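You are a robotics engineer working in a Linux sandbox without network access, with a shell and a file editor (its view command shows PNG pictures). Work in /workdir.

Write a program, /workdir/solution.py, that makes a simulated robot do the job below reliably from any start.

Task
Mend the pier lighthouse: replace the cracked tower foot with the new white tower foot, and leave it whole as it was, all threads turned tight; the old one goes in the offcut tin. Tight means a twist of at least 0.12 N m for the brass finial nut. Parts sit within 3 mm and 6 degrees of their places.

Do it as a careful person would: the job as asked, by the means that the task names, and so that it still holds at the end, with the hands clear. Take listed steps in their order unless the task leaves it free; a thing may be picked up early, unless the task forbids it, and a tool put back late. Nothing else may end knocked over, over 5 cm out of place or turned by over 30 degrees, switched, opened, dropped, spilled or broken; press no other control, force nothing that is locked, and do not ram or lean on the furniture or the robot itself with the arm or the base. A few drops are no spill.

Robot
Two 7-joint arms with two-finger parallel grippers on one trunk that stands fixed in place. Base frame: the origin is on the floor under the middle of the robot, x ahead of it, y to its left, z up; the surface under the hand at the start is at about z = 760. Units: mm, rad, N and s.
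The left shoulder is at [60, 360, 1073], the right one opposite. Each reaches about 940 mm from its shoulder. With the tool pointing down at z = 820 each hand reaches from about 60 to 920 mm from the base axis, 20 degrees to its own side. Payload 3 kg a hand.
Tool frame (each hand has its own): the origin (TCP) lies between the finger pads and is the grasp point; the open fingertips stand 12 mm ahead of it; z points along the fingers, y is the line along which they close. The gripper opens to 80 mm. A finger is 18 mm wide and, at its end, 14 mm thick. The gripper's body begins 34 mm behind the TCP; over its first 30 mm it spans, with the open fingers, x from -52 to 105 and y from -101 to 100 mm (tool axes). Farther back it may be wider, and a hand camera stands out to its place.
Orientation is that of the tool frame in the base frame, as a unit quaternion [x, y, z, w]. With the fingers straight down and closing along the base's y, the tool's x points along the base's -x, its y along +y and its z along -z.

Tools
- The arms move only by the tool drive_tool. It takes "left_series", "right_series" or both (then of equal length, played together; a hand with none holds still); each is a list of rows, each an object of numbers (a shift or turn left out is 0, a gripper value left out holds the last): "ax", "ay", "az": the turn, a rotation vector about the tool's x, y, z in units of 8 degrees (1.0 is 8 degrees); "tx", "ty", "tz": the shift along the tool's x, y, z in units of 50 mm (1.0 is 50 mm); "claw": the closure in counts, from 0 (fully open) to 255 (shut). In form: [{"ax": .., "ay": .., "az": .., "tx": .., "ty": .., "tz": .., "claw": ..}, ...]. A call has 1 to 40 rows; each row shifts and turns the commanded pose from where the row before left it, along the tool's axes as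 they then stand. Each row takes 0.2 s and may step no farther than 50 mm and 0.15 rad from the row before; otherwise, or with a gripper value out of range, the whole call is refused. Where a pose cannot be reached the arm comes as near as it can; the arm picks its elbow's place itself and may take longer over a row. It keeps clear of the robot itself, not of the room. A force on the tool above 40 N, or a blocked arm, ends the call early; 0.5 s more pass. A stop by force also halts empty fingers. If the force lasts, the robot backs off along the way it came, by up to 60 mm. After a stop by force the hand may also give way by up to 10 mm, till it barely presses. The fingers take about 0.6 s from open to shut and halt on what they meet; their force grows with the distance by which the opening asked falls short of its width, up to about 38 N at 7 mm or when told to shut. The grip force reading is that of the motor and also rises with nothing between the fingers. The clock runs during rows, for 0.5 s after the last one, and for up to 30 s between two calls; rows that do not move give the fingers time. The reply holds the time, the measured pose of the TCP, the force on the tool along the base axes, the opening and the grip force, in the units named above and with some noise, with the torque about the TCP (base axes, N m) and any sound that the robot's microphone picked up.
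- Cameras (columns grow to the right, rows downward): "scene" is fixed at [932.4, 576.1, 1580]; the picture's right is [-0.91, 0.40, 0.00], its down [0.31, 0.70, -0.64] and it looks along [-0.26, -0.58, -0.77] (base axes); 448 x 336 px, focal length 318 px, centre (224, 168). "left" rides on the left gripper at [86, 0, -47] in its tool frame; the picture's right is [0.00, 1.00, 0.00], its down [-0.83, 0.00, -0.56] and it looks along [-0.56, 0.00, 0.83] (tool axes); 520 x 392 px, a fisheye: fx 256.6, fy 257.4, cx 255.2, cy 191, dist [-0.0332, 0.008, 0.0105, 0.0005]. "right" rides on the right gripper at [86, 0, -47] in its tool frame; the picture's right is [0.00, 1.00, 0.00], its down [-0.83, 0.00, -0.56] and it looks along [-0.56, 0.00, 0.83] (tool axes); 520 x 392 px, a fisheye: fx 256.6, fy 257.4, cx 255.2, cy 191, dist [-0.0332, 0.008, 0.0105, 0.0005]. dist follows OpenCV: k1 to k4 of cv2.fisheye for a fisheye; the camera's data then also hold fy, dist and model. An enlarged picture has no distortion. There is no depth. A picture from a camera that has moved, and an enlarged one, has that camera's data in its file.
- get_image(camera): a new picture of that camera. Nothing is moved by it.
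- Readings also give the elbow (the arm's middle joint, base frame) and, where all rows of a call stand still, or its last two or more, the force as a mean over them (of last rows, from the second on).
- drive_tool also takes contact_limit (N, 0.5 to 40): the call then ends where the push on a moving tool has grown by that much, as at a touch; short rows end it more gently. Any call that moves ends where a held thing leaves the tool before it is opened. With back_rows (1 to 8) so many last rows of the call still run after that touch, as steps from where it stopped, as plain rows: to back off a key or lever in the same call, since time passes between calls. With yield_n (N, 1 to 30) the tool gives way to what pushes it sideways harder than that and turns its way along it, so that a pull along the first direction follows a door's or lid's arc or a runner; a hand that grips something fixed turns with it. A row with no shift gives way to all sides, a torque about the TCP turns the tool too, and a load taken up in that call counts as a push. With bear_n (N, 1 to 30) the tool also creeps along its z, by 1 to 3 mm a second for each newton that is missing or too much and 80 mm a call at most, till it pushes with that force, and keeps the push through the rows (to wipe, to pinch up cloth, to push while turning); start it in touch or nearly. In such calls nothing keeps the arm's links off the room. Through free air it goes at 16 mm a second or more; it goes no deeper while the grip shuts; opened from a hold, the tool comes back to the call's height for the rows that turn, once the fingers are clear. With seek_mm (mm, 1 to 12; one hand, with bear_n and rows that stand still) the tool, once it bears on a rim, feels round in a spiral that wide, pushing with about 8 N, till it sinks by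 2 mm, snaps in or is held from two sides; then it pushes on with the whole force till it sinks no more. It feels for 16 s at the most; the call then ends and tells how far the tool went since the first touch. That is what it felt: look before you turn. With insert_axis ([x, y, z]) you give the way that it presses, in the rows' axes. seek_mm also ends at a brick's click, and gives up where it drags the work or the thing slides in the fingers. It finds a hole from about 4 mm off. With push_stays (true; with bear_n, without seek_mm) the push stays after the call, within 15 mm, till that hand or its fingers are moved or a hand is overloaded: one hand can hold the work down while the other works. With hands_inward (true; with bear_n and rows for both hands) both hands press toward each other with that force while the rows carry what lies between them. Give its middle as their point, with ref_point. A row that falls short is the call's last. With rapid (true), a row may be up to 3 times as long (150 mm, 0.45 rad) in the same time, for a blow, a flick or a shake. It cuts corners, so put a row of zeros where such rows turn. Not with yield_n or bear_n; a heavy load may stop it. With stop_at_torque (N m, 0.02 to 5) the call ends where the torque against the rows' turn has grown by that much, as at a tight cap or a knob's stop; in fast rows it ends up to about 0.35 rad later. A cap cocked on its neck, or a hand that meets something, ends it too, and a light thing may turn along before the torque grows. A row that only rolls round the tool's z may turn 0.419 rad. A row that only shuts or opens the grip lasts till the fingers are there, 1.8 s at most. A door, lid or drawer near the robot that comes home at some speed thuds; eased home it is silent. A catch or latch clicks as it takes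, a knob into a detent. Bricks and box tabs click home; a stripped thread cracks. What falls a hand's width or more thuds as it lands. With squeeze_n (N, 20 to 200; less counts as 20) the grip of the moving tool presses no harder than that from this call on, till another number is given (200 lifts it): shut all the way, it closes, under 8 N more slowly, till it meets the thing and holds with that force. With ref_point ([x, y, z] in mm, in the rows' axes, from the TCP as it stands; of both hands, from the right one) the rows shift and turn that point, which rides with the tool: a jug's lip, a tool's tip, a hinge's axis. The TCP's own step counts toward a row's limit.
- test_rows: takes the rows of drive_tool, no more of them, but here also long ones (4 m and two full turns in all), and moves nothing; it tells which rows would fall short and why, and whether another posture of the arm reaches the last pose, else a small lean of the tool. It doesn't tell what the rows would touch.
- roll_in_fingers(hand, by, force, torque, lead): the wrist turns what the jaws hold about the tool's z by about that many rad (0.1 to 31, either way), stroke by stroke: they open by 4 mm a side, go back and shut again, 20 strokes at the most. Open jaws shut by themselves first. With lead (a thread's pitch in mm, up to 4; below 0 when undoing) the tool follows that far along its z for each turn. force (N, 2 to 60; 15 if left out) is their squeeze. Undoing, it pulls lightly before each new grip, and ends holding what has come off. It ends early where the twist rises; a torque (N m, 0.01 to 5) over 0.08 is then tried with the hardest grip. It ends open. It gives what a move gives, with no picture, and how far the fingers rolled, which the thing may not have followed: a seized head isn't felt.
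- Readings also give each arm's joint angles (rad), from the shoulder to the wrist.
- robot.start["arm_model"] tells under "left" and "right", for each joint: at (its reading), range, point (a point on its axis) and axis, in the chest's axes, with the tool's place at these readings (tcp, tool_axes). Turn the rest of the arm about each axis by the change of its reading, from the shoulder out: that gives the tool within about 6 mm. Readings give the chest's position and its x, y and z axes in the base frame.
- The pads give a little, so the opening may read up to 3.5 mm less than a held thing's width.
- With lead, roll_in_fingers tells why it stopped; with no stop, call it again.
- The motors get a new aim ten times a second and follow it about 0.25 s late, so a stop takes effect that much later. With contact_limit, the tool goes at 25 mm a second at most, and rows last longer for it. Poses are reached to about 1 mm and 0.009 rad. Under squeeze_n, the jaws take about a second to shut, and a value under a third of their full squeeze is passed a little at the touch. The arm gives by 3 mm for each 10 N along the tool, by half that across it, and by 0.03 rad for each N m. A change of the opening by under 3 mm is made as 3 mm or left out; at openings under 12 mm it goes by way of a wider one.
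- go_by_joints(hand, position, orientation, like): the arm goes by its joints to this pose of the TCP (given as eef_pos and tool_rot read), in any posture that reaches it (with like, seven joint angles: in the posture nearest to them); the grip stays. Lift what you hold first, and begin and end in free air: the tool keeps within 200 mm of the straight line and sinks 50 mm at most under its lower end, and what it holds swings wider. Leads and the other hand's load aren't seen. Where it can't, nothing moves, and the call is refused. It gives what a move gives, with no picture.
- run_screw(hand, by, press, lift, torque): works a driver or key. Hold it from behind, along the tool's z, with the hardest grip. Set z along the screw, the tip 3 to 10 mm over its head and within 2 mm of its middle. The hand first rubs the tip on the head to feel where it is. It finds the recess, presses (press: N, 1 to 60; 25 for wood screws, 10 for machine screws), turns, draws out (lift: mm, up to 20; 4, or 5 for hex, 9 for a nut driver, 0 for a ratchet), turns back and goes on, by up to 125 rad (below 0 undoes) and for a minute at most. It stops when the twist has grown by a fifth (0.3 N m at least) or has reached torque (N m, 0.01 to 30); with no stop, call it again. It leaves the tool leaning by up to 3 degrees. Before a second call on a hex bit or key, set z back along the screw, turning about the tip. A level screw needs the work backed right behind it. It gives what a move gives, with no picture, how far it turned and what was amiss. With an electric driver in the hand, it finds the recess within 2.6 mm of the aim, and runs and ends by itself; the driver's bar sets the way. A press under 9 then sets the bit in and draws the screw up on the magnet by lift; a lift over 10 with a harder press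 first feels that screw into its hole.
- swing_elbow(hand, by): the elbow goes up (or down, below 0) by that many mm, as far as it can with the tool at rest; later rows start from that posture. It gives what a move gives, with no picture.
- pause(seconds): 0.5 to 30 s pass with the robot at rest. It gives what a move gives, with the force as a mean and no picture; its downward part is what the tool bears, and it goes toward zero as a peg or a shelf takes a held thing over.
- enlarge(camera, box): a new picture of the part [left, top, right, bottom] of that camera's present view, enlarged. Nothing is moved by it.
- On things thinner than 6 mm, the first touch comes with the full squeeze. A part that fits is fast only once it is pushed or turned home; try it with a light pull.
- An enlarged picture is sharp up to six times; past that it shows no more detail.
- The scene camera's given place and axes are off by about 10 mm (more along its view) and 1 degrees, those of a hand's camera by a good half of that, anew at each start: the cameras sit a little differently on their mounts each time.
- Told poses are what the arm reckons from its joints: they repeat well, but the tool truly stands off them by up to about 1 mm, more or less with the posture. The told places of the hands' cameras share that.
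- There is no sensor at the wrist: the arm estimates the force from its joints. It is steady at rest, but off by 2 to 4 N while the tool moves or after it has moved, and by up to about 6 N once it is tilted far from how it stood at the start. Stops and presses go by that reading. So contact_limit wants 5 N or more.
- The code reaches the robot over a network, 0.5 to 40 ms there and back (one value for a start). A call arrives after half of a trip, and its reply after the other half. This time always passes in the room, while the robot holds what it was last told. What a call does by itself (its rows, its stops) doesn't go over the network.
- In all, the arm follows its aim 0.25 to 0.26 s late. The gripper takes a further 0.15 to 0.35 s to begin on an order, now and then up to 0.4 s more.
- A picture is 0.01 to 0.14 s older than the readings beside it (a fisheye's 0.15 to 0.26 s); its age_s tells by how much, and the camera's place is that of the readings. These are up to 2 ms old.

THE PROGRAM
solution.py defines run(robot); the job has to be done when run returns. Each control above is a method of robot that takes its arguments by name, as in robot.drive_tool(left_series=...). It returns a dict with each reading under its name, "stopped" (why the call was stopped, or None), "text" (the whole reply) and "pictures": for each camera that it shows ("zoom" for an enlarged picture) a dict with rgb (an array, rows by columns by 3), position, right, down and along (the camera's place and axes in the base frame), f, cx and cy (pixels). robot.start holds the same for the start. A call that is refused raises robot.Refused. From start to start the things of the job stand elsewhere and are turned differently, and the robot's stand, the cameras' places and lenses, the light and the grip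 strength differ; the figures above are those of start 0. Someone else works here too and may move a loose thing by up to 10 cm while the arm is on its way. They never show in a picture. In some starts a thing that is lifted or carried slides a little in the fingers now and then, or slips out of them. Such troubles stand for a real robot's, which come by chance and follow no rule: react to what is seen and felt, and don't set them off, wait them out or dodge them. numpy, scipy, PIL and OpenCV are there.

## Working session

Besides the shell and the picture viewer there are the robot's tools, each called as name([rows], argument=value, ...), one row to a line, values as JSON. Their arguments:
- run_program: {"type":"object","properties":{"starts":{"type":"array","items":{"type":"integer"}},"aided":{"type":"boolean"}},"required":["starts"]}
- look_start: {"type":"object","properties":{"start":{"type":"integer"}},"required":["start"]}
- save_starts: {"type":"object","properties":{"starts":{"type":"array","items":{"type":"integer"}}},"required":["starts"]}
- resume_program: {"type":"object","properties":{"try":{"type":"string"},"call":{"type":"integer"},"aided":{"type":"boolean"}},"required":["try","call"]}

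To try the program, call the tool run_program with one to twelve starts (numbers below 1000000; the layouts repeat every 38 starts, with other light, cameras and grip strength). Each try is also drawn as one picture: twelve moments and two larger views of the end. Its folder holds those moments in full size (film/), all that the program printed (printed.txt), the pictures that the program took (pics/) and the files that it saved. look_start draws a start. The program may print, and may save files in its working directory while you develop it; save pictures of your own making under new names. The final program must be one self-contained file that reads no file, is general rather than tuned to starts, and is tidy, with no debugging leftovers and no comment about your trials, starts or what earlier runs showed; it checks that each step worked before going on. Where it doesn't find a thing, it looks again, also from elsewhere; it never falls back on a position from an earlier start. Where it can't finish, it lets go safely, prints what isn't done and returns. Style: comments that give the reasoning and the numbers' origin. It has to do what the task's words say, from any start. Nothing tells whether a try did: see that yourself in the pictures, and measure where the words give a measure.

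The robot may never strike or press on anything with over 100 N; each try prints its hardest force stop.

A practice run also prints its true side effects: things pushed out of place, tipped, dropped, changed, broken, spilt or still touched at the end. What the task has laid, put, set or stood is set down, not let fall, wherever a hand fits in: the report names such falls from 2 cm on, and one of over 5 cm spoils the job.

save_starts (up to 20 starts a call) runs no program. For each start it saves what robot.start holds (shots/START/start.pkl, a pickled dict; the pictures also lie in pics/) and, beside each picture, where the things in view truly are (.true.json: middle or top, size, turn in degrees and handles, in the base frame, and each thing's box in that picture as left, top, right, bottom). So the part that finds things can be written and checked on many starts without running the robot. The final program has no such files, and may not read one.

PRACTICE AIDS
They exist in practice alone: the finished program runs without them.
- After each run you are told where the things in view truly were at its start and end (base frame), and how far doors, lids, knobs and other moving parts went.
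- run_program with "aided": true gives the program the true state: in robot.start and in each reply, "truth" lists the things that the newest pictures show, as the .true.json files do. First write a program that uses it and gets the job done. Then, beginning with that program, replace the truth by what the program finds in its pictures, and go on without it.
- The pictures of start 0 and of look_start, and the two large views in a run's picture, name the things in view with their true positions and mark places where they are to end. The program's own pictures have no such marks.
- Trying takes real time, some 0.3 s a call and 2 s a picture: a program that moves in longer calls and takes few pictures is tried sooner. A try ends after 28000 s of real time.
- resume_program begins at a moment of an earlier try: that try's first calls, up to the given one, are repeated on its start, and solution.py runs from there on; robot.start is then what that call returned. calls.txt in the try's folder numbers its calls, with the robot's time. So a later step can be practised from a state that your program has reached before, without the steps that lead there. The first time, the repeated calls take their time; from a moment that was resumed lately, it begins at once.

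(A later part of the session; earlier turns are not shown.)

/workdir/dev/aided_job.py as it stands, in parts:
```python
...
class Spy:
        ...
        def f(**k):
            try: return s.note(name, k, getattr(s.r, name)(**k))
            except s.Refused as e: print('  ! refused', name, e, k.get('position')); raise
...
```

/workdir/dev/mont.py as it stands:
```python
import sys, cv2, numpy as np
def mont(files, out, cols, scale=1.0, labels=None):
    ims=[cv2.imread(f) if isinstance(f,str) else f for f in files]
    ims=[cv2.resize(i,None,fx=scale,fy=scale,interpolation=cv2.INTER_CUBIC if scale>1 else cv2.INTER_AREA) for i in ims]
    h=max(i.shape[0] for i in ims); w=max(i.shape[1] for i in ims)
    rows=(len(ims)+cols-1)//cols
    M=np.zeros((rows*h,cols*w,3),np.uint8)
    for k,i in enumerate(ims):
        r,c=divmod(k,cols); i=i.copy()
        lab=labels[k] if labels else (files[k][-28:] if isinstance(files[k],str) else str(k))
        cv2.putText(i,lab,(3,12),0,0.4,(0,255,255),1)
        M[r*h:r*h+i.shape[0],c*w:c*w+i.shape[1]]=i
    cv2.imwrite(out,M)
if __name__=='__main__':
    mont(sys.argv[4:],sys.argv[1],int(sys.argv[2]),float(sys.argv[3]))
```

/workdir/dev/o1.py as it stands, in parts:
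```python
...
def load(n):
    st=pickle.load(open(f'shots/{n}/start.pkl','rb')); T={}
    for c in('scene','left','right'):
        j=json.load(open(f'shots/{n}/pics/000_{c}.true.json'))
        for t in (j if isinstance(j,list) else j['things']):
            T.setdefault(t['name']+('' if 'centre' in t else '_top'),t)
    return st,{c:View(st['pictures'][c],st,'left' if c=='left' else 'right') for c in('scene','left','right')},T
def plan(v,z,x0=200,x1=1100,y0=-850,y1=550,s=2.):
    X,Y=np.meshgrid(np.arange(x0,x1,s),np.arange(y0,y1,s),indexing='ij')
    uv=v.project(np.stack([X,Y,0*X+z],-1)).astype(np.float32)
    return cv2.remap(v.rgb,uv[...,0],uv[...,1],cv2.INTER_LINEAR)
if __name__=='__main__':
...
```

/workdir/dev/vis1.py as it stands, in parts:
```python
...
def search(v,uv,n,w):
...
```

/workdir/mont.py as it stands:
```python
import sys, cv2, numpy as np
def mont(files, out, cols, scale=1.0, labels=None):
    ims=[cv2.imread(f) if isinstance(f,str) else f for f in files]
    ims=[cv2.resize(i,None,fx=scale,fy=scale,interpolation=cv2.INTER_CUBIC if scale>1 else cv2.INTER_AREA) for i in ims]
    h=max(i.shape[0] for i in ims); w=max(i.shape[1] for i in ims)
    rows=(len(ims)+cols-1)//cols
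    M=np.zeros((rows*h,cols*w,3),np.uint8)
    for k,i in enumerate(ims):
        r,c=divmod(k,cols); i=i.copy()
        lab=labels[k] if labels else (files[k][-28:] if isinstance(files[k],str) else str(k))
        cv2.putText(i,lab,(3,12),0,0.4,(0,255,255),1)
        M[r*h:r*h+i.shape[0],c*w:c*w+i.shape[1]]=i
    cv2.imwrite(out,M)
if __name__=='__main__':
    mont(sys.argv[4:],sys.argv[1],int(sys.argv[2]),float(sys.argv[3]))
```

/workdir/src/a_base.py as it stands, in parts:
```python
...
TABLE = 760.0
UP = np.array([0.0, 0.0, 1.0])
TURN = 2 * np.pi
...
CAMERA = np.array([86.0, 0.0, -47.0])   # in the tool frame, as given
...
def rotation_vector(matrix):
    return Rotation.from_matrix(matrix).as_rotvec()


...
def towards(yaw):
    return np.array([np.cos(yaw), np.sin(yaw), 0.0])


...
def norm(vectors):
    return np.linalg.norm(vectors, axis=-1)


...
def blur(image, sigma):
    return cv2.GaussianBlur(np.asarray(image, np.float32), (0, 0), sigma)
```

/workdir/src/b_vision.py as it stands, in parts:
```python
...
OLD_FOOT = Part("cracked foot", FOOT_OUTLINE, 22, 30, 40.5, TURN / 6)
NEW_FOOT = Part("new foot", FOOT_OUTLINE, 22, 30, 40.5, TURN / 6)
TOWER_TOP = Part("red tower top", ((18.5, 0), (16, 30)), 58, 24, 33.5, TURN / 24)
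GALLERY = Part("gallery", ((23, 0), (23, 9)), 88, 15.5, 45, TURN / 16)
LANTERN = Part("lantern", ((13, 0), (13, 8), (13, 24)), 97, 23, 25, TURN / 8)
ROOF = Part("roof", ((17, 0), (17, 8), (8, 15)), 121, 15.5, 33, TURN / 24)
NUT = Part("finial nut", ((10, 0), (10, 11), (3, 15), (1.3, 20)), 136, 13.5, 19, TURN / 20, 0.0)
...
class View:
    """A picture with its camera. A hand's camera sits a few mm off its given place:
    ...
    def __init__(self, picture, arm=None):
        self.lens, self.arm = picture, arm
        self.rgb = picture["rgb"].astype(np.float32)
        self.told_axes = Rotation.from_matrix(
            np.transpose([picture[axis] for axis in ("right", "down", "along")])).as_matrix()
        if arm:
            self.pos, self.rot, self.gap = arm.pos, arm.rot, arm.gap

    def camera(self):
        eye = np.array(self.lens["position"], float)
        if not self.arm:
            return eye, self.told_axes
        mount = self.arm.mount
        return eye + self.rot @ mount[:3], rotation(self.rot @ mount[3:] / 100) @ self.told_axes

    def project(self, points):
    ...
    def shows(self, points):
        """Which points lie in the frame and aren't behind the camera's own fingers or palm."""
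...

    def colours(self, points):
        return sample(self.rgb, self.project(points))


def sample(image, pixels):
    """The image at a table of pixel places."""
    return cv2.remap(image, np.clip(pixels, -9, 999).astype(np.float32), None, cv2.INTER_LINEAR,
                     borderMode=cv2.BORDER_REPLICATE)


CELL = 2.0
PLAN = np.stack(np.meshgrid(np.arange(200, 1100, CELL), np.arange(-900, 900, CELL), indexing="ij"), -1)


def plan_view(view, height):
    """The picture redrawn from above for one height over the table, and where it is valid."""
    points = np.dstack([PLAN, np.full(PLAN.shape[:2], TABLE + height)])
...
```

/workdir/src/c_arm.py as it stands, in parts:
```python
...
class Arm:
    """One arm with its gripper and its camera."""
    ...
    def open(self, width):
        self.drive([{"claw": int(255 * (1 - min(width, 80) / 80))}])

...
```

```bash
cd /workdir && cat > dev/calls.py <<'E'
import pickle,sys,numpy as np
np.set_printoptions(precision=1,suppress=True,linewidth=200)
L=pickle.load(open(sys.argv[1]+'/log.pkl','rb'))
h='right'; obj=sys.argv[4] if len(sys.argv)>4 else None
for i in range(int(sys.argv[2]),min(int(sys.argv[3])+1,len(L))):
    tag,rep,last,T,name,args=L[i]
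    o=''
    if obj=='j': o=np.array(last[h+'_joint angles']).round(2).tolist(),last[h+'_elbow']
    elif obj:
        t=[v for k,v in T.items() if obj in k][0]; o=t['centre'],t['yaw'],t['tilt']
    print(i,name[:5],list(v for k,v in args.items() if k not in('orientation','like','camera','box')),last['time'],np.array(last[h+'_eef_pos']),'F',np.array(last[h+'_ft_force']),last[h+'_finger_gap'],last[h+'_grasp_force'],(rep.get('stopped') or '')[11:70], rep.get('heard',''),*o)
E
python3 dev/calls.py runs/015_start101 87 95 nut; python3 dev/calls.py runs/015_start102 222 234 'white'; python3 dev/calls.py runs/015_start102 244 251 j;  python3 dev/calls.py runs/015_start114 163 180 j; python3 dev/calls.py runs/015_start114 315 323 j
```

```text
87 drive [1] 113.6 [ 434.2 -188.1  914.7] F [-1.1  1.3 -0.5] 19.2 22.9   [434.0, -188.0, 911.0] 44.0 0
88 drive [15] 117.1 [ 434.  -187.7  914.7] F [-1.7  0.6  0.1] 19.2 23.3   [434.0, -187.0, 911.0] -24.0 0
89 drive [1] 117.9 [ 433.9 -187.8  922.3] F [-1.5  1.  -1.8] 19.2 22.9   [434.0, -188.0, 918.0] -24.0 0
90 drive [1] 118.6 [ 433.9 -187.8  922.1] F [-1.4  1.  -1.7] 19.2 22.5   [434.0, -188.0, 918.0] -24.0 0
91 enlar [] 118.6 [ 433.9 -187.8  922.1] F [-1.4  1.  -1.7] 19.2 22.5   [434.0, -188.0, 918.0] -24.0 0
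92 drive [3] 120.4 [ 433.6 -187.9  970. ] F [-1.2  1.3  0.2] 20.1 0.0   [435.0, -188.0, 945.0] -20.0 17
93 test_ [5] 120.4 [ 433.6 -187.9  970. ] F [-1.2  1.3  0.2] 20.1 0.0   [435.0, -189.0, 918.0] -13.0 38
94 drive [9] 120.9 [ 437.  -197.6  970.3] F [-0.6  0.7 -0.3] 0.0 17.1 row 1 (right hand): the held thing left the tool; the comma thud [351.0, -150.0, 771.0] 152.0 94
95 test_ [9] 120.9 [ 437.  -197.6  970.3] F [-0.6  0.7 -0.3] 0.0 17.1   [341.0, -154.0, 774.0] 102.0 52
222 drive [1] 283.3 [ 656.6 -147.5  939.1] F [ 1.3  0.4 -0.6] 40.2 36.4   [657.0, -148.0, 928.0] -24.0 13
223 drive [7, 9] 285.1 [ 656.9 -148.1  935. ] F [0.3 0.2 0.3] 40.2 36.2 row 6 (right hand): the force on the tool changed by as muc  [657.0, -149.0, 924.0] -24.0 13
224 drive [1] 285.8 [ 656.9 -148.   937. ] F [ 0.2  0.1 -0.7] 40.2 35.8   [657.0, -149.0, 926.0] -24.0 13
225 drive [6, 9] 287.3 [ 657.2 -148.2  934.9] F [1.2 0.4 1.5] 40.2 36.2 row 5 (right hand): the force on the tool changed by as muc  [658.0, -149.0, 924.0] -24.0 13
226 drive [1] 288.0 [ 657.6 -148.2  944.6] F [-0.3  0.7 -0.5] 40.2 36.6   [658.0, -149.0, 933.0] -24.0 13
227 drive [1] 288.7 [ 657.4 -147.4  939.4] F [0.3 0.  0.8] 40.2 36.4   [658.0, -148.0, 928.0] -23.0 13
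228 drive [7, 9] 290.7 [ 658.9 -148.9  927.7] F [ 2.8  0.7 -1. ] 40.2 36.4   [659.0, -150.0, 916.0] -24.0 13
229 drive [24, 9] 291.7 [ 658.6 -148.6  923.6] F [ 0.7  1.  -1.8] 40.2 36.1 row 3 (right hand): the force on the tool changed by as muc  [659.0, -149.0, 912.0] -24.0 11
230 drive [1] 292.4 [ 658.2 -147.9  927.2] F [-1.   2.3  0. ] 40.2 36.3   [659.0, -149.0, 916.0] -24.0 11
231 drive [24, 9] 293.6 [ 658.6 -148.3  923.6] F [0.1 1.2 0.2] 40.2 36.7 row 3 (right hand): the force on the tool changed by as muc  [659.0, -149.0, 912.0] -24.0 11
232 drive [1] 294.7 [ 658.6 -148.4  923.6] F [0.7 0.7 1.1] 56.3 0.0  thud [656.0, -148.0, 800.0] -48.0 0
233 drive [1] 295.4 [ 658.3 -148.3  935.1] F [ 1.2  0.4 -0.7] 56.3 0.0   [656.0, -148.0, 800.0] -48.0 0
234 drive [1] 296.1 [ 658.2 -148.3  935. ] F [ 1.2  0.4 -0.4] 56.3 0.1   [656.0, -148.0, 800.0] -48.0 0
244 drive [5, 9] 304.6 [ 420.2 -179.2  784. ] F [-0.2  0.6  0.1] 47.2 0.1   [1.17, 0.74, -0.86, 2.18, 0.89, 1.41, -0.09] [216.0, -150.1, 1269.0]
245 drive [1] 306.2 [ 420.1 -179.3  784. ] F [-0.1  0.6  0.1] 33.6 36.8   [1.17, 0.74, -0.86, 2.18, 0.89, 1.41, -0.09] [216.0, -150.1, 1269.0]
246 drive [10] 308.7 [ 420.3 -179.   970.3] F [-0.6  1.1 -0.3] 33.6 37.0   [1.46, 0.26, -1.22, 2.22, 0.53, 1.58, 0.23] [148.9, -261.0, 1371.0]
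247 test_ [5] 308.7 [ 420.3 -179.   970.3] F [-0.6  1.1 -0.3] 33.6 37.0   [1.46, 0.26, -1.22, 2.22, 0.53, 1.58, 0.23] [148.9, -261.0, 1371.0]
248 drive [7] 311.6 [ 687.  -155.5  937.6] F [ 1.   0.3 -0.2] 33.6 36.5   [0.25, 1.34, -0.35, 0.27, 0.7, 2.23, 0.54] [382.1, -308.2, 1070.9]
249 drive [1] 312.3 [ 687.1 -155.2  937.7] F [0.7 0.1 0.2] 33.6 37.2   [0.25, 1.33, -0.35, 0.28, 0.7, 2.22, 0.53] [381.9, -307.1, 1073.0]
250 enlar [] 312.3 [ 687.1 -155.2  937.7] F [0.7 0.1 0.2] 33.6 37.2   [0.25, 1.33, -0.35, 0.28, 0.7, 2.22, 0.53] [381.9, -307.1, 1073.0]
251 drive [1] 313.2 [ 678.1 -152.5  938.2] F [1.2 0.7 0. ] 33.6 37.0   [0.22, 1.43, -0.5, 0.11, 0.89, 2.29, 0.59] [383.9, -327.1, 1046.8]
163 drive [19, 9] 219.5 [ 761.3 -173.9  842.8] F [0.7 0.9 1.1] 49.8 0.0   [0.36, 1.1, 0.14, 0.98, -0.78, 1.5, -0.89] [355.0, -239.1, 1144.1]
164 drive [1] 221.2 [ 761.1 -173.8  842.6] F [1.4 0.1 1. ] 33.3 41.9   [0.36, 1.1, 0.14, 0.98, -0.78, 1.5, -0.89] [355.0, -239.1, 1144.1]
165 drive [7] 223.1 [ 760.9 -174.3  936.9] F [ 1.1 -0.1  1.1] 33.3 41.6   [0.36, 0.96, 0.14, 1.0, -0.77, 1.6, -0.97] [342.3, -242.1, 1189.1]
166 drive [2] 224.3 [ 761.6 -174.   970. ] F [-1.3  1.   0.9] 33.3 41.8   [0.37, 0.94, 0.13, 0.96, -0.76, 1.65, -1.0] [338.9, -240.8, 1195.2]
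167 test_ [10] 224.3 [ 761.6 -174.   970. ] F [-1.3  1.   0.9] 33.3 41.8   [0.37, 0.94, 0.13, 0.96, -0.76, 1.65, -1.0] [338.9, -240.8, 1195.2]
168 drive [18] 228.8 [ 740.1 -341.2  803.4] F [-0.4  2.1 -1.6] 33.3 41.7 row 18 (right hand): the arm was blocked; the commanded pos  [0.02, 0.83, -0.18, 1.94, -0.79, -0.5, -2.6] [349.0, -370.0, 1226.1]
169 test_ [9] 228.8 [ 740.1 -341.2  803.4] F [-0.4  2.1 -1.6] 33.3 41.7   [0.02, 0.83, -0.18, 1.94, -0.79, -0.5, -2.6] [349.0, -370.0, 1226.1]
170 drive [20] 233.4 [ 580.5 -345.3 1019.4] F [-0.3  2.  -1. ] 33.3 41.3   [1.04, -0.04, -1.0, 2.23, -0.04, 0.93, -0.76] [136.1, -368.1, 1391.1]
171 test_ [12] 233.4 [ 580.5 -345.3 1019.4] F [-0.3  2.  -1. ] 33.3 41.3   [1.04, -0.04, -1.0, 2.23, -0.04, 0.93, -0.76] [136.1, -368.1, 1391.1]
172 drive [24] 239.0 [ 740.4 -341.   794. ] F [ 0.1  1.9 -2.3] 33.0 40.8   [-0.28, 0.84, 0.25, 2.03, -0.25, -0.42, -3.31] [342.9, -420.0, 1225.0]
173 drive [8, 9] 241.0 [ 743.5 -337.3  791.1] F [-1.1  1.  -3.2] 33.0 41.0 row 8 (right hand): the arm was blocked (forearm on somethi  [-0.29, 0.86, 0.26, 2.0, -0.28, -0.42, -3.3] [344.9, -424.1, 1218.0]
174 drive [1] 241.7 [ 742.9 -338.   791.4] F [-2.   0.2 -1.7] 33.0 40.8   [-0.28, 0.85, 0.26, 2.01, -0.27, -0.4, -3.3] [344.1, -421.1, 1222.0]
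175 drive [7, 9] 243.5 [ 745.3 -337.   791.6] F [-1.1  1.7 -3.5] 33.0 41.2 row 7 (right hand): the arm was blocked (forearm on somethi  [-0.28, 0.86, 0.25, 2.0, -0.28, -0.42, -3.3] [346.0, -421.1, 1218.0]
176 drive [1] 244.5 [ 744.9 -338.2  790.6] F [ 0.4  1.4 -2. ] 43.1 0.0   [-0.28, 0.86, 0.25, 2.0, -0.28, -0.41, -3.29] [346.1, -420.9, 1219.0]
177 drive [2] 245.4 [ 744.8 -338.4  827.9] F [ 2.2  1.8 -2.5] 43.1 0.1   [-0.3, 0.76, 0.27, 2.05, -0.3, -0.36, -3.26] [329.9, -420.1, 1246.9]
178 drive [1] 246.6 [ 745.  -338.2  828.3] F [ 1.4  2.5 -1.3] 70.1 0.1   [-0.3, 0.76, 0.27, 2.05, -0.3, -0.36, -3.26] [329.9, -420.1, 1246.9]
179 drive [8] 248.7 [ 744.4 -339.4  969.6] F [-1.1  1.5 -2.9] 70.1 0.1   [-0.57, 0.47, 0.55, 2.13, -0.42, -0.11, -3.13] [255.9, -435.0, 1323.0]
180 test_ [10] 248.7 [ 744.4 -339.4  969.6] F [-1.1  1.5 -2.9] 70.1 0.1   [-0.57, 0.47, 0.55, 2.13, -0.42, -0.11, -3.13] [255.9, -435.0, 1323.0]
315 drive [1] 416.5 [ 739.8 -350.   805.9] F [-1.5  1.7 -1.7] 60.6 0.0   [-0.19, 0.81, 0.08, 2.0, -0.55, -0.44, -2.97] [340.9, -408.1, 1232.1]
316 drive [2] 417.4 [ 739.6 -349.9  829.1] F [-0.7  0.8 -3.8] 60.6 0.0   [-0.21, 0.75, 0.1, 2.03, -0.58, -0.41, -2.94] [331.0, -410.2, 1247.9]
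317 drive [8] 419.6 [ 739.5 -351.1  970. ] F [ 0.6  0.2 -2.1] 60.6 0.1   [-0.66, 0.49, 0.57, 2.1, -0.79, -0.1, -2.83] [253.0, -454.0, 1319.0]
318 test_ [9] 419.6 [ 739.5 -351.1  970. ] F [ 0.6  0.2 -2.1] 60.6 0.1   [-0.66, 0.49, 0.57, 2.1, -0.79, -0.1, -2.83] [253.0, -454.0, 1319.0]
319 drive [15] 423.3 [ 759.9 -138.1  939.8] F [1.  2.2 1.1] 60.6 0.1   [0.83, 1.17, -0.78, 0.86, 0.0, 1.56, -1.23] [315.0, -168.0, 1143.0]
320 drive [1] 424.1 [ 760.1 -138.2  939.6] F [0.4 0.1 2.1] 60.6 0.0   [0.83, 1.16, -0.78, 0.86, 0.0, 1.56, -1.23] [314.9, -167.9, 1143.9]
321 enlar [] 424.1 [ 760.1 -138.2  939.6] F [0.4 0.1 2.1] 60.6 0.0   [0.83, 1.16, -0.78, 0.86, 0.0, 1.56, -1.23] [314.9, -167.9, 1143.9]
322 drive [4] 425.2 [ 763.6 -115.9  939.1] F [ 0.3  0.  -0.3] 60.6 0.1   [0.71, 1.32, -0.74, 0.49, 0.03, 1.74, -1.21] [339.8, -194.1, 1093.9]
```

```bash
cd /workdir && ls runs/015_start114/film; python3 - <<'E'
import pickle
L=pickle.load(open('/workdir/runs/015_start114/log.pkl','rb'))
print(L[173][1]['stopped']); print(L[173][1]['text'][-500:])
import cv2,numpy as np
a=L[0][1]['pictures']['scene']['rgb']; L2=pickle.load(open('/workdir/runs/015_start101/log.pkl','rb'))
b=[e[1]['pictures']['scene']['rgb'] for e in L2 if e[0]=='dropped' and 'scene' in e[1].get('pictures',{})][0]
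cv2.imwrite('/workdir/v/a.png',cv2.resize(np.hstack([a,b]),None,fx=1.8,fy=1.8,interpolation=cv2.INTER_CUBIC)[...,::-1])
E
```

```text
00_0s.png
01_25s.png
02_45s.png
03_69s.png
04_95s.png
05_124s.png
06_148s.png
07_185s.png
08_233s.png
09_289s.png
10_345s.png
11_425s.png
stopped in row 8 (right hand): the arm was blocked (forearm on something outside); the commanded pose is now the measured one
 0.862, 0.265, 2.005, -0.283, -0.421, -3.304]
right_elbow: [344.9, -424.1, 1218.0]
right joints allow a turn about the tool's z of: [6.283, -1.222]
the right forearm leant on something, up to 46 N
chest position: [0.0, 0.1, 1073.0]
chest axes: [[1.0, -0.0001, 0.0], [0.0001, 1.0, -0.0001], [0.0, 0.0001, 1.0]]
hardest press of base, trunk or arm so far: 46 N
stops so far: 2
stopped in row 8 (right hand): the arm was blocked (forearm on something outside); the commanded pose is now the measured one
```

View /workdir/v/a.png

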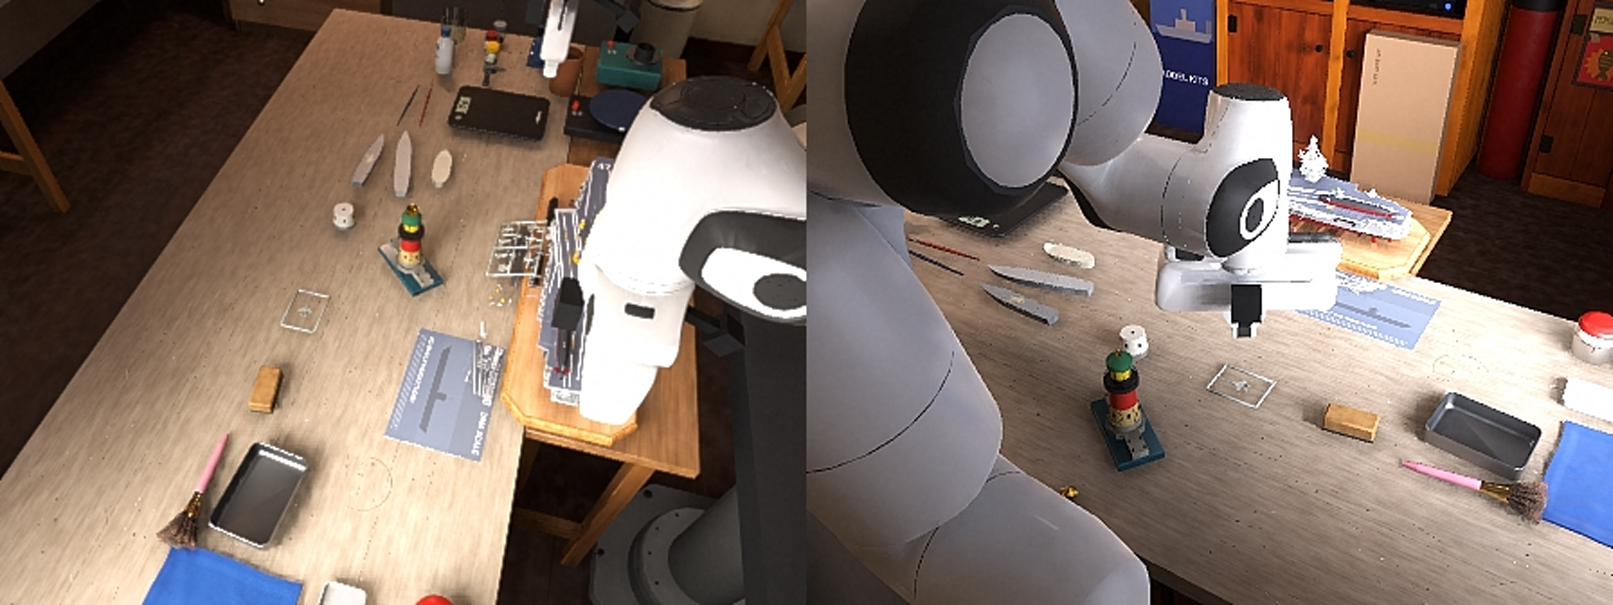

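```bash
cd /workdir && cat dev/showlog.py; python3 - <<'E'
import pickle,glob,os
# compact cache of all pictures with truth for offline work
os.makedirs('/workdir/data',exist_ok=True)
for d in sorted(glob.glob('/workdir/runs/01[45]_*')):
    L=pickle.load(open(d+'/log.pkl','rb'))
    out=[(i,)+e[:4] for i,e in enumerate(L) if e[1].get('pictures')]
    pickle.dump(out,open('/workdir/data/'+os.path.basename(d)+'.pkl','wb'))
E
du -sh data; python3 dev/showlog.py runs/015_start107 'held|table' 5 0.6
```

```text
import sys,pickle,re; sys.path.insert(0,'dev')
from mont import mont
L=pickle.load(open(sys.argv[1]+'/log.pkl','rb'))
Z=[(f'{i}:{e[0]}',p['rgb'][...,::-1]) for i,e in enumerate(L) for p in e[1].get('pictures',{}).values() if re.search(sys.argv[2],f'{i}:{e[0]}')]
print([z[0] for z in Z])
mont([z[1] for z in Z],'v/a.png',int(sys.argv[3]),float(sys.argv[4]),[z[0] for z in Z])
694M	data
['187:tin held', '211:table new foot', '220:held new foot', '236:table red tower top', '244:table red tower top', '253:held red tower top', '269:table gallery', '278:held gallery', '294:table lantern', '303:held lantern', '319:table roof', '328:held roof', '345:table finial nut', '354:held finial nut']
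```

View /workdir/v/a.png

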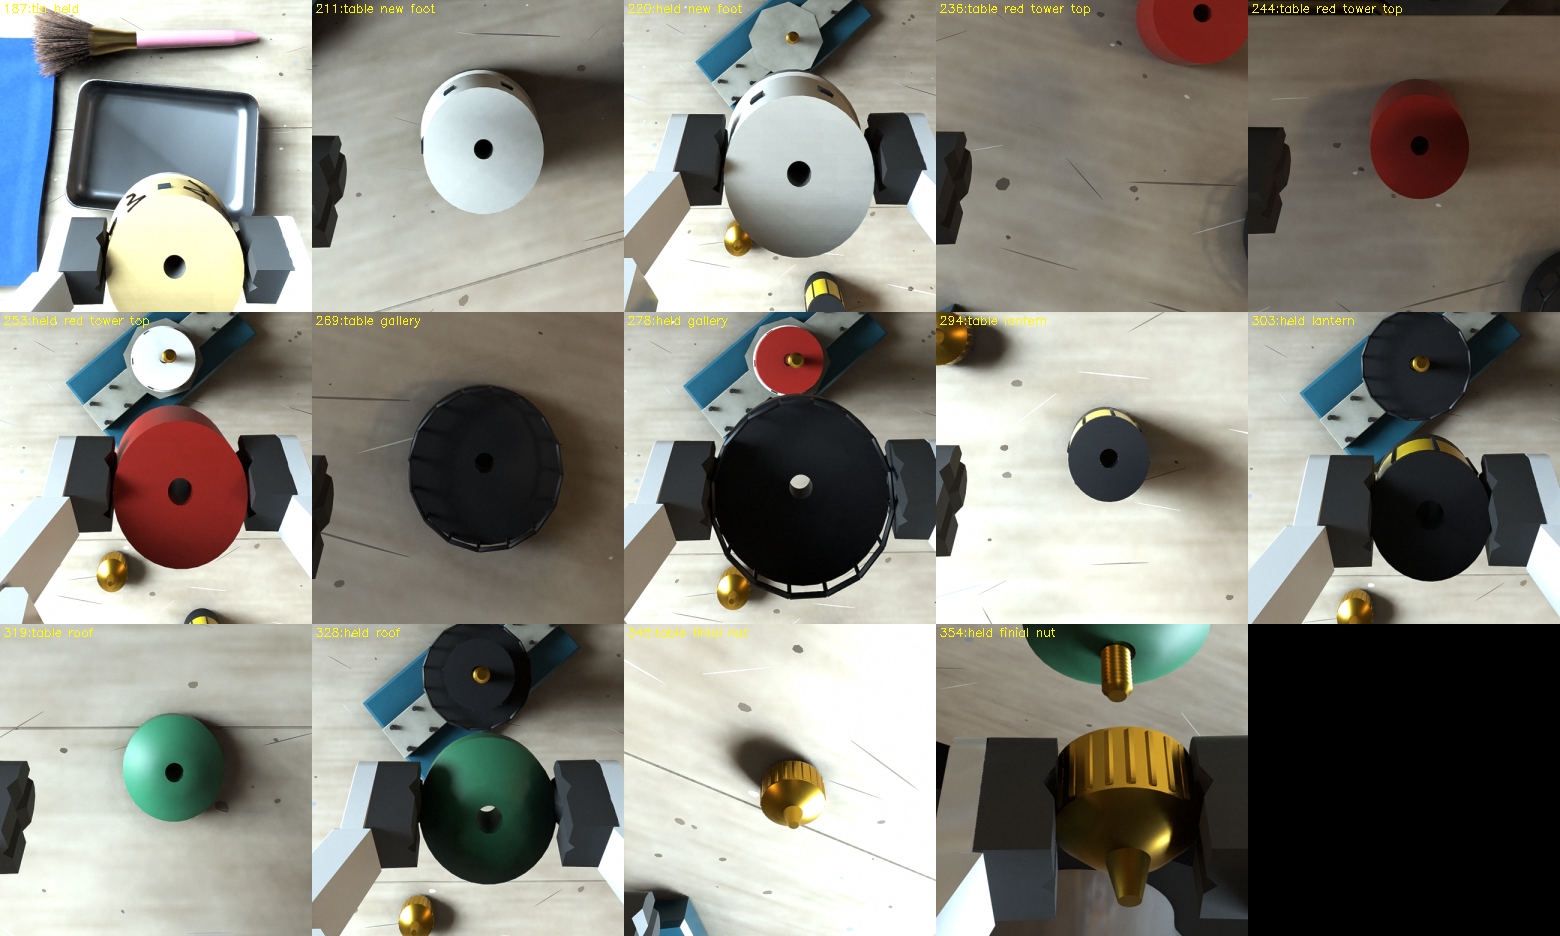

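```bash
cd /workdir && python3 dev/showlog.py runs/015_start106 '^(2[0-9]):calib|undo4|top roof|top gallery' 3 1.0
```

```text
['23:calib', '26:calib', '29:calib', '61:undo4', '106:top roof', '142:top gallery']
```

View /workdir/v/a.png

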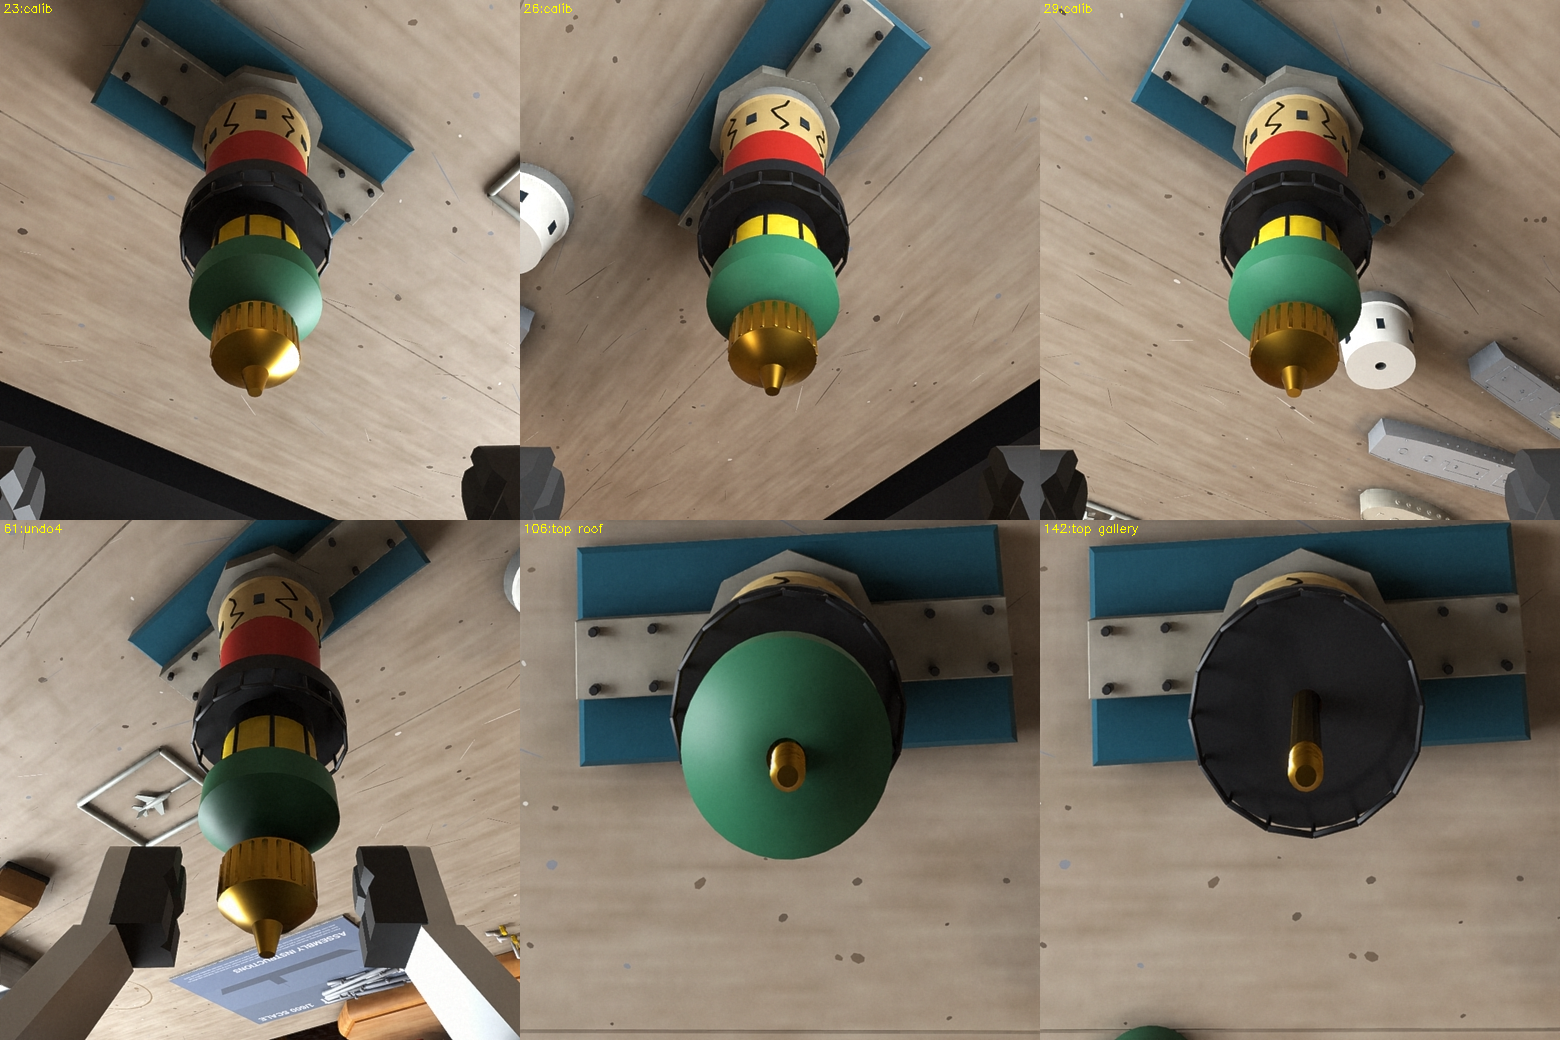

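```bash
cd /workdir && cat > src/b2_fit.py <<'E'
# ---------------------------------------------------------------------- outline fitting
# A pose is (x, y, z, direction, tilt): a thing's underside, and its axis tilted toward
# that direction. Edges are pairs of points close together, in the thing's own frame.

def placed(points, poses):
    """Points of a thing in the base frame, for one pose or for a table of poses."""
    rot = Rotation.from_euler("ZY", poses[..., 3:]).as_matrix()
    return points @ np.swapaxes(rot, -1, -2) + poses[..., None, :3]


def standing(xy, height=0.0, direction=0.0):
    return np.array([xy[0], xy[1], TABLE + height, direction, 0.0])


def line(*corners, spacing=2.0):
    edges = []
    for start, end in zip(np.array(corners[:-1], float), np.array(corners[1:], float)):
        count = int(norm(end - start) / spacing) + 1
        points = start + (np.arange(count)[:, None] + 0.5) / count * (end - start)
        edges.append(np.stack([points, points + (end - start) / 1000], 1))
    return np.vstack(edges)


def ring(radius, height):
    angles = np.linspace(0, TURN, int(24 + 2 * radius), endpoint=False)[:, None] + [0, 0.001]
    return np.stack([radius * np.cos(angles), radius * np.sin(angles), np.full_like(angles, height)], -1)


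class Shape:
    """What a camera sees of a thing: a turned body's corners and flanks, and further edges."""

    def __init__(self, outline=(), edges=(), cover=None):
        self.outline, self.edges = outline, [ring(*corner) for corner in outline] + list(edges)
        self.cover = outline if cover is None else cover    # the turned body that hides edges

    def hidden(self, points, eye):
        if not len(self.cover):
            return np.zeros(len(points), bool)
        way = (eye - points) / norm(eye - points)[:, None]
        ray = points + np.arange(1, 160, 1.5)[:, None, None] * way
        radii, heights = np.transpose(self.cover)
        return (norm(ray[..., :2]) < np.interp(ray[..., 2], heights, radii, 0, 0) - 0.15).any(0)

    def seen(self, view, pose):
        """The edges in sight when the thing has about this pose."""
        eye = (view.camera()[0] - pose[:3]) @ Rotation.from_euler("ZY", pose[3:]).as_matrix()
        edges = list(self.edges)
        for (low_radius, low), (high_radius, high) in zip(self.outline, self.outline[1:]):
            # A cone's flanks are where the line of sight grazes it.
            cosine = (low_radius + (high_radius - low_radius) / (high - low + 1e-6) * (eye[2] - low)) / norm(eye[:2])
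            if high - low > 2 and abs(cosine) < 1:
                for side in (-1, 1):
                    out = towards(np.arctan2(eye[1], eye[0]) + side * np.arccos(cosine))
                    edges.append(line(low_radius * out + low * UP, high_radius * out + high * UP))
        edges = np.vstack(edges)
        return edges[~self.hidden(edges[:, 0], eye) & view.shows(placed(edges[:, 0], pose))]


def match(view, edges, poses, slack):
    """For each pose, how well the edges lie on the picture's, give or take slack mm."""
    if len(edges) < 12:
        return np.zeros(len(poses))
    pixel = norm(placed(edges[:, 0], poses[len(poses) // 2]) - view.camera()[0]).mean() / view.lens["f"]
    field, scores = view.edge_field(slack / pixel), []
    for some in np.array_split(poses, len(poses) // 500 + 1):
        pixels = view.project(placed(edges[:, 0], some))
        x, y = np.moveaxis(view.project(placed(edges[:, 1], some)) - pixels, -1, 0)
        found = sample(field, pixels)
        scores.append(((found[..., 0] * (y * y - x * x) - found[..., 1] * 2 * x * y) / (x * x + y * y)).mean(1))
    return np.concatenate(scores)


def grid(*ranges):
    return np.stack(np.meshgrid(*ranges, indexing="ij"), -1).reshape(-1, len(ranges))


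def fit(view, shape, pose, spans, coarse=1.5):
    """The pose within about spans of the given one that matches best, and its score.
    A coarse search over all of them is followed by ever finer ones round the best."""
    spans, step, score = np.array(spans, float), coarse, 0.0
    while step > 0.04:
        edges = shape.seen(view, pose)
        if len(edges) < 12:
            return pose, 0.0
        levers = [1, 1, 1, norm(edges[:, 0, :2]).mean(), norm(edges[:, 0]).mean()]
        counts = np.ceil(spans * levers / step) if step == coarse else 2 * (spans > 0)
        poses = pose + grid(*[np.arange(-count, count + 1) for count in counts]) * step / levers
        scores = match(view, edges, poses, max(0.7 * step, 0.3))
        pose, score, step = poses[scores.argmax()], scores.max(), step / 2
    return pose, score


E
python3 - <<'E'
p='/workdir/src/b_vision.py'; s=open(p).read()
s=s.replace('''    def colours(self, points):
        return sample(self.rgb, self.project(points))
''','''    def colours(self, points):
        return sample(self.rgb, self.project(points))

    def edge_field(self, spread):
        """Cosine and sine of twice the edges' direction, spread by so many pixels. Faint and
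        strong edges count alike, and the grain, which runs all ways, cancels out."""
        spread = round(max(spread, 0.7), 1)
        if not self.fields:
            level = np.log(blur(self.rgb, 1) + 25)
            x, y = cv2.Sobel(level, -1, 1, 0) / 8, cv2.Sobel(level, -1, 0, 1) / 8
            xx, xy, yy = (x * x).mean(2), (x * y).mean(2), (y * y).mean(2)
            self.fields[0] = np.dstack([xx - yy, 2 * xy]) / (blur(xx + yy, 2.5) + 0.012 ** 2)[..., None]
        if spread not in self.fields:
            self.fields[spread] = blur(self.fields[0], spread) * np.hypot(spread, 1) / 2.5
        return self.fields[spread]
''').replace("self.lens, self.arm = picture, arm","self.lens, self.arm, self.fields = picture, arm, {}")
s=s.replace('''cv2.INTER_LINEAR,
                     borderMode=cv2.BORDER_REPLICATE)''','''cv2.INTER_LINEAR)''')
open(p,'w').write(s)
E
cat > dev/off.py <<'E'
# offline helpers
import pickle,glob,re,sys,time,numpy as np,cv2
sys.path.insert(0,'/workdir/dev')
np.set_printoptions(precision=2,suppress=True,linewidth=200)
import types
S=types.ModuleType('S'); sys.modules['S']=S
exec(compile(''.join(open(f).read() for f in ['/workdir/src/a_base.py','/workdir/src/b_vision.py']+sorted(glob.glob('/workdir/src/b[0-9]*.py'))+sorted(glob.glob('/workdir/src/[c-z]*.py'))),'all','exec'),S.__dict__)
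globals().update({k:v for k,v in S.__dict__.items() if not k.startswith('__')})
from mont import mont
NAMES = {OLD_FOOT: 'cracked tower foot', NEW_FOOT: 'white tower foot', TOWER_TOP: 'red tower top', GALLERY: 'black gallery', LANTERN: 'yellow lantern', ROOF: 'green roof', NUT: 'brass finial nut'}
BYNAME={p.name:p for p in NAMES}
class FakeArm:
    def __init__(s,name): s.name=name; s.mount=np.zeros(6)
    read=Arm.read
def load(name,pat='.'):
    arms={h:FakeArm(h) for h in('left','right')}; out=[]
    for i,tag,rep,last,T in pickle.load(open('/workdir/data/%s.pkl'%name,'rb')):
        if not re.search(pat,tag): continue
        for c,p in rep['pictures'].items():
            a=None
            if c!='scene':
                a=arms[min(arms,key=lambda h:norm(np.array(p['position'])-last[h+'_eef_pos']))]; a.read(last)
                if norm(a.pos-p['position'])>130: a=None
            v=View(p,a); v.tag,v.i,v.T,v.cam=tag,i,T,c; out.append(v)
    return arms,out
RUNS=[f.split('/')[-1][:-4] for f in sorted(glob.glob('/workdir/data/*_start*.pkl'))]
def draw(view,items,scale=1.5,im=None):
    if im is None: im=cv2.resize(view.rgb.astype(np.uint8)[...,::-1],None,fx=scale,fy=scale,interpolation=cv2.INTER_CUBIC)
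    for k,(shape,pose) in enumerate(items):
        for u in view.project(placed(shape.seen(view,pose)[:,0],pose)):
            cv2.circle(im,tuple((((u+.5)*scale-.5)*16).astype(int).tolist()),14,[(255,0,255),(0,255,255),(255,255,0)][k%3],-1,cv2.LINE_AA,4)
    return im
def tpose(T,name):
    t=T[name]; return np.array([*t['centre'][:2],t['foot_top_z'][0],np.radians(t['yaw']),0])
E
python3 - <<'E'
import sys; sys.path.insert(0,'/workdir/dev')
from off import *
arms,V=load('015_start106','calib|top|held|table')
for v in V:
    print(v.tag,(np.array(v.lens['position'])-v.pos)@v.rot-CAMERA, np.array(v.lens['position'])-v.pos-v.rot@CAMERA, v.lens['f'],v.lens['cx'],v.lens['cy'])
E
```

```text
calib [ 0.12 -0.69 -0.29] [-0.31  0.62  0.29] 526.8 253.4 239.2
calib [-1.08 -0.29 -0.18] [-0.42  1.04  0.18] 523.8 252.0 240.6
calib [-0.36  0.89 -0.31] [-0.25  0.93  0.31] 527.6 256.2 242.0
calib [ 0.27  0.45 -0.55] [0.19 0.49 0.55] 527.3 253.4 241.9
top roof [-0.37  0.7  -0.21] [ 0.41  0.7  -0.1 ] 830.2 273.1 -123.9
top lantern [-0.19  0.5  -0.34] [0.37 0.5  0.12] 835.8 264.8 -121.2
top gallery [ 0.08  0.68 -0.31] [0.15 0.68 0.28] 831.6 266.9 -124.1
top red tower top [-0.07  0.85 -0.12] [0.13 0.85 0.04] 817.4 264.7 -118.6
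top cracked foot [-0.07  0.85 -0.26] [0.23 0.85 0.14] 826.1 269.0 -119.9
tin held [-0.11  0.65  0.02] [ 0.07  0.65 -0.08] 539.1 261.9 157.0
table new foot [-0.08  0.73 -0.2 ] [0.2  0.73 0.09] 668.4 274.8 -39.1
held new foot [-0.01  0.95 -0.14] [0.1  0.95 0.09] 568.3 263.8 -31.2
table red tower top [-0.71  0.9  -0.42] [ 0.24  1.18 -0.18] 704.4 256.9 -55.0
held red tower top [-0.44  0.85 -0.28] [ 0.51  0.85 -0.1 ] 601.5 258.8 -28.4
on red tower top [-0.19  0.58 -0.35] [0.38 0.57 0.12] 827.5 266.9 -126.4
table gallery [0.22 0.66 0.  ] [0.19 0.66 0.14] 785.6 264.5 -61.3
held gallery [-0.29  0.87 -0.18] [ 0.33  0.88 -0.06] 615.4 265.7 -19.2
table lantern [0.26 0.64 0.16] [0.05 0.71 0.06] 746.6 260.6 -52.6
held lantern [ 0.34  0.87 -0.37] [0.   0.87 0.49] 704.4 256.9 -27.4
table roof [-0.2   0.82 -0.3 ] [0.35 0.82 0.08] 697.6 260.6 -49.1
held roof [-0.22  0.92 -0.39] [0.43 0.92 0.14] 662.3 255.2 -28.5
table finial nut [ 0.71 -0.56 -0.33] [-0.36  0.83  0.33] 690.9 247.4 184.1
held finial nut [ 0.81 -0.33 -0.33] [-0.11  0.87  0.33] 1182.6 258.3 -281.2
```

```bash
cd /workdir && python3 - <<'E'
import sys; sys.path.insert(0,'/workdir/dev')
from off import *
for name in ('015_start106','015_start113'):
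    arms,V=load(name,'start|calib|top|held')
    for v in V[:14]:
        if v.arm: print(v.tag,np.degrees(rotation_vector(v.rot.T@v.told_axes@np.array([[0,1,0],[-.829,0,-.559],[-.559,0,.829]]))), (np.array(v.lens['position'])-v.pos)@v.rot, v.lens['f'])
L=pickle.load(open('data/015_start106.pkl','rb')); print(L[10][3]['right_tool_rot'], {k:v for k,v in list(L[10][2]['pictures'].values())[0].items() if k!='rgb'})
E
```

```text
start [-0.11 -0.13 -0.05] [ 85.9   1.  -47.4] 256.6
start [-0.09 -0.14 -0.05] [ 87.2  -0.8 -47.4] 256.6
calib [ 0.13 -0.25  0.05] [ 86.12  -0.69 -47.29] 526.8
calib [-0.01 -0.37 -0.01] [ 84.92  -0.29 -47.18] 523.8
calib [-0.13 -0.3   0.05] [ 85.64   0.89 -47.31] 527.6
calib [ 0.05 -0.06 -0.03] [ 86.27   0.45 -47.55] 527.3
top roof [-0.06 -0.16 -0.2 ] [ 85.63   0.7  -47.21] 830.2
top lantern [-0.11 -0.13 -0.11] [ 85.81   0.5  -47.34] 835.8
top gallery [-0.08 -0.18 -0.1 ] [ 86.08   0.68 -47.31] 831.6
top red tower top [-0.06 -0.19 -0.04] [ 85.93   0.85 -47.12] 817.4
top cracked foot [-0.04 -0.22 -0.05] [ 85.93   0.85 -47.26] 826.1
tin held [-0.04 -0.15 -0.14] [ 85.89   0.65 -46.98] 539.1
held new foot [-0.1  -0.1  -0.05] [ 85.99   0.95 -47.14] 568.3
start [-0.03 -0.23  0.03] [ 85.8  -1.1 -47.2] 256.6
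start [-0.03 -0.21  0.04] [ 84.4   0.4 -47.5] 256.6
calib [ 0.04 -0.3  -0.02] [ 85.17   0.77 -47.42] 539.7
calib [-0.03 -0.28  0.09] [ 86.55   0.83 -47.5 ] 537.7
calib [ 0.03 -0.17  0.09] [ 86.45  -0.4  -47.5 ] 541.8
calib [-0.03 -0.18  0.01] [ 84.72  -0.56 -47.44] 540.6
top roof [-0.04 -0.26 -0.04] [ 85.35  -0.06 -47.84] 866.6
top lantern [-0.04 -0.21  0.01] [ 85.25  -0.19 -48.  ] 873.4
top gallery [ 0.05 -0.19  0.1 ] [ 84.99  -0.19 -47.84] 857.0
top red tower top [ 0.03 -0.21  0.  ] [ 85.    -0.25 -47.84] 870.3
top cracked foot [-0.02 -0.19 -0.04] [ 84.89  -0.41 -48.23] 871.8
calib left [-0.12 -0.22  0.02] [ 84.44  -0.48 -47.28] 1234.7
calib left [-0.04 -0.2   0.05] [ 85.21   1.07 -47.28] 1246.9
[0.445, 0.895, 0.0, 0.001] {'position': array([420.9,  -4.8, 992.6]), 'right': array([0.8, 0.6, 0. ]), 'down': array([ 0.5 , -0.66,  0.56]), 'along': array([ 0.34, -0.45, -0.83]), 'f': 527.3, 'cx': 253.4, 'cy': 241.9, 'age_s': 0.209}
```

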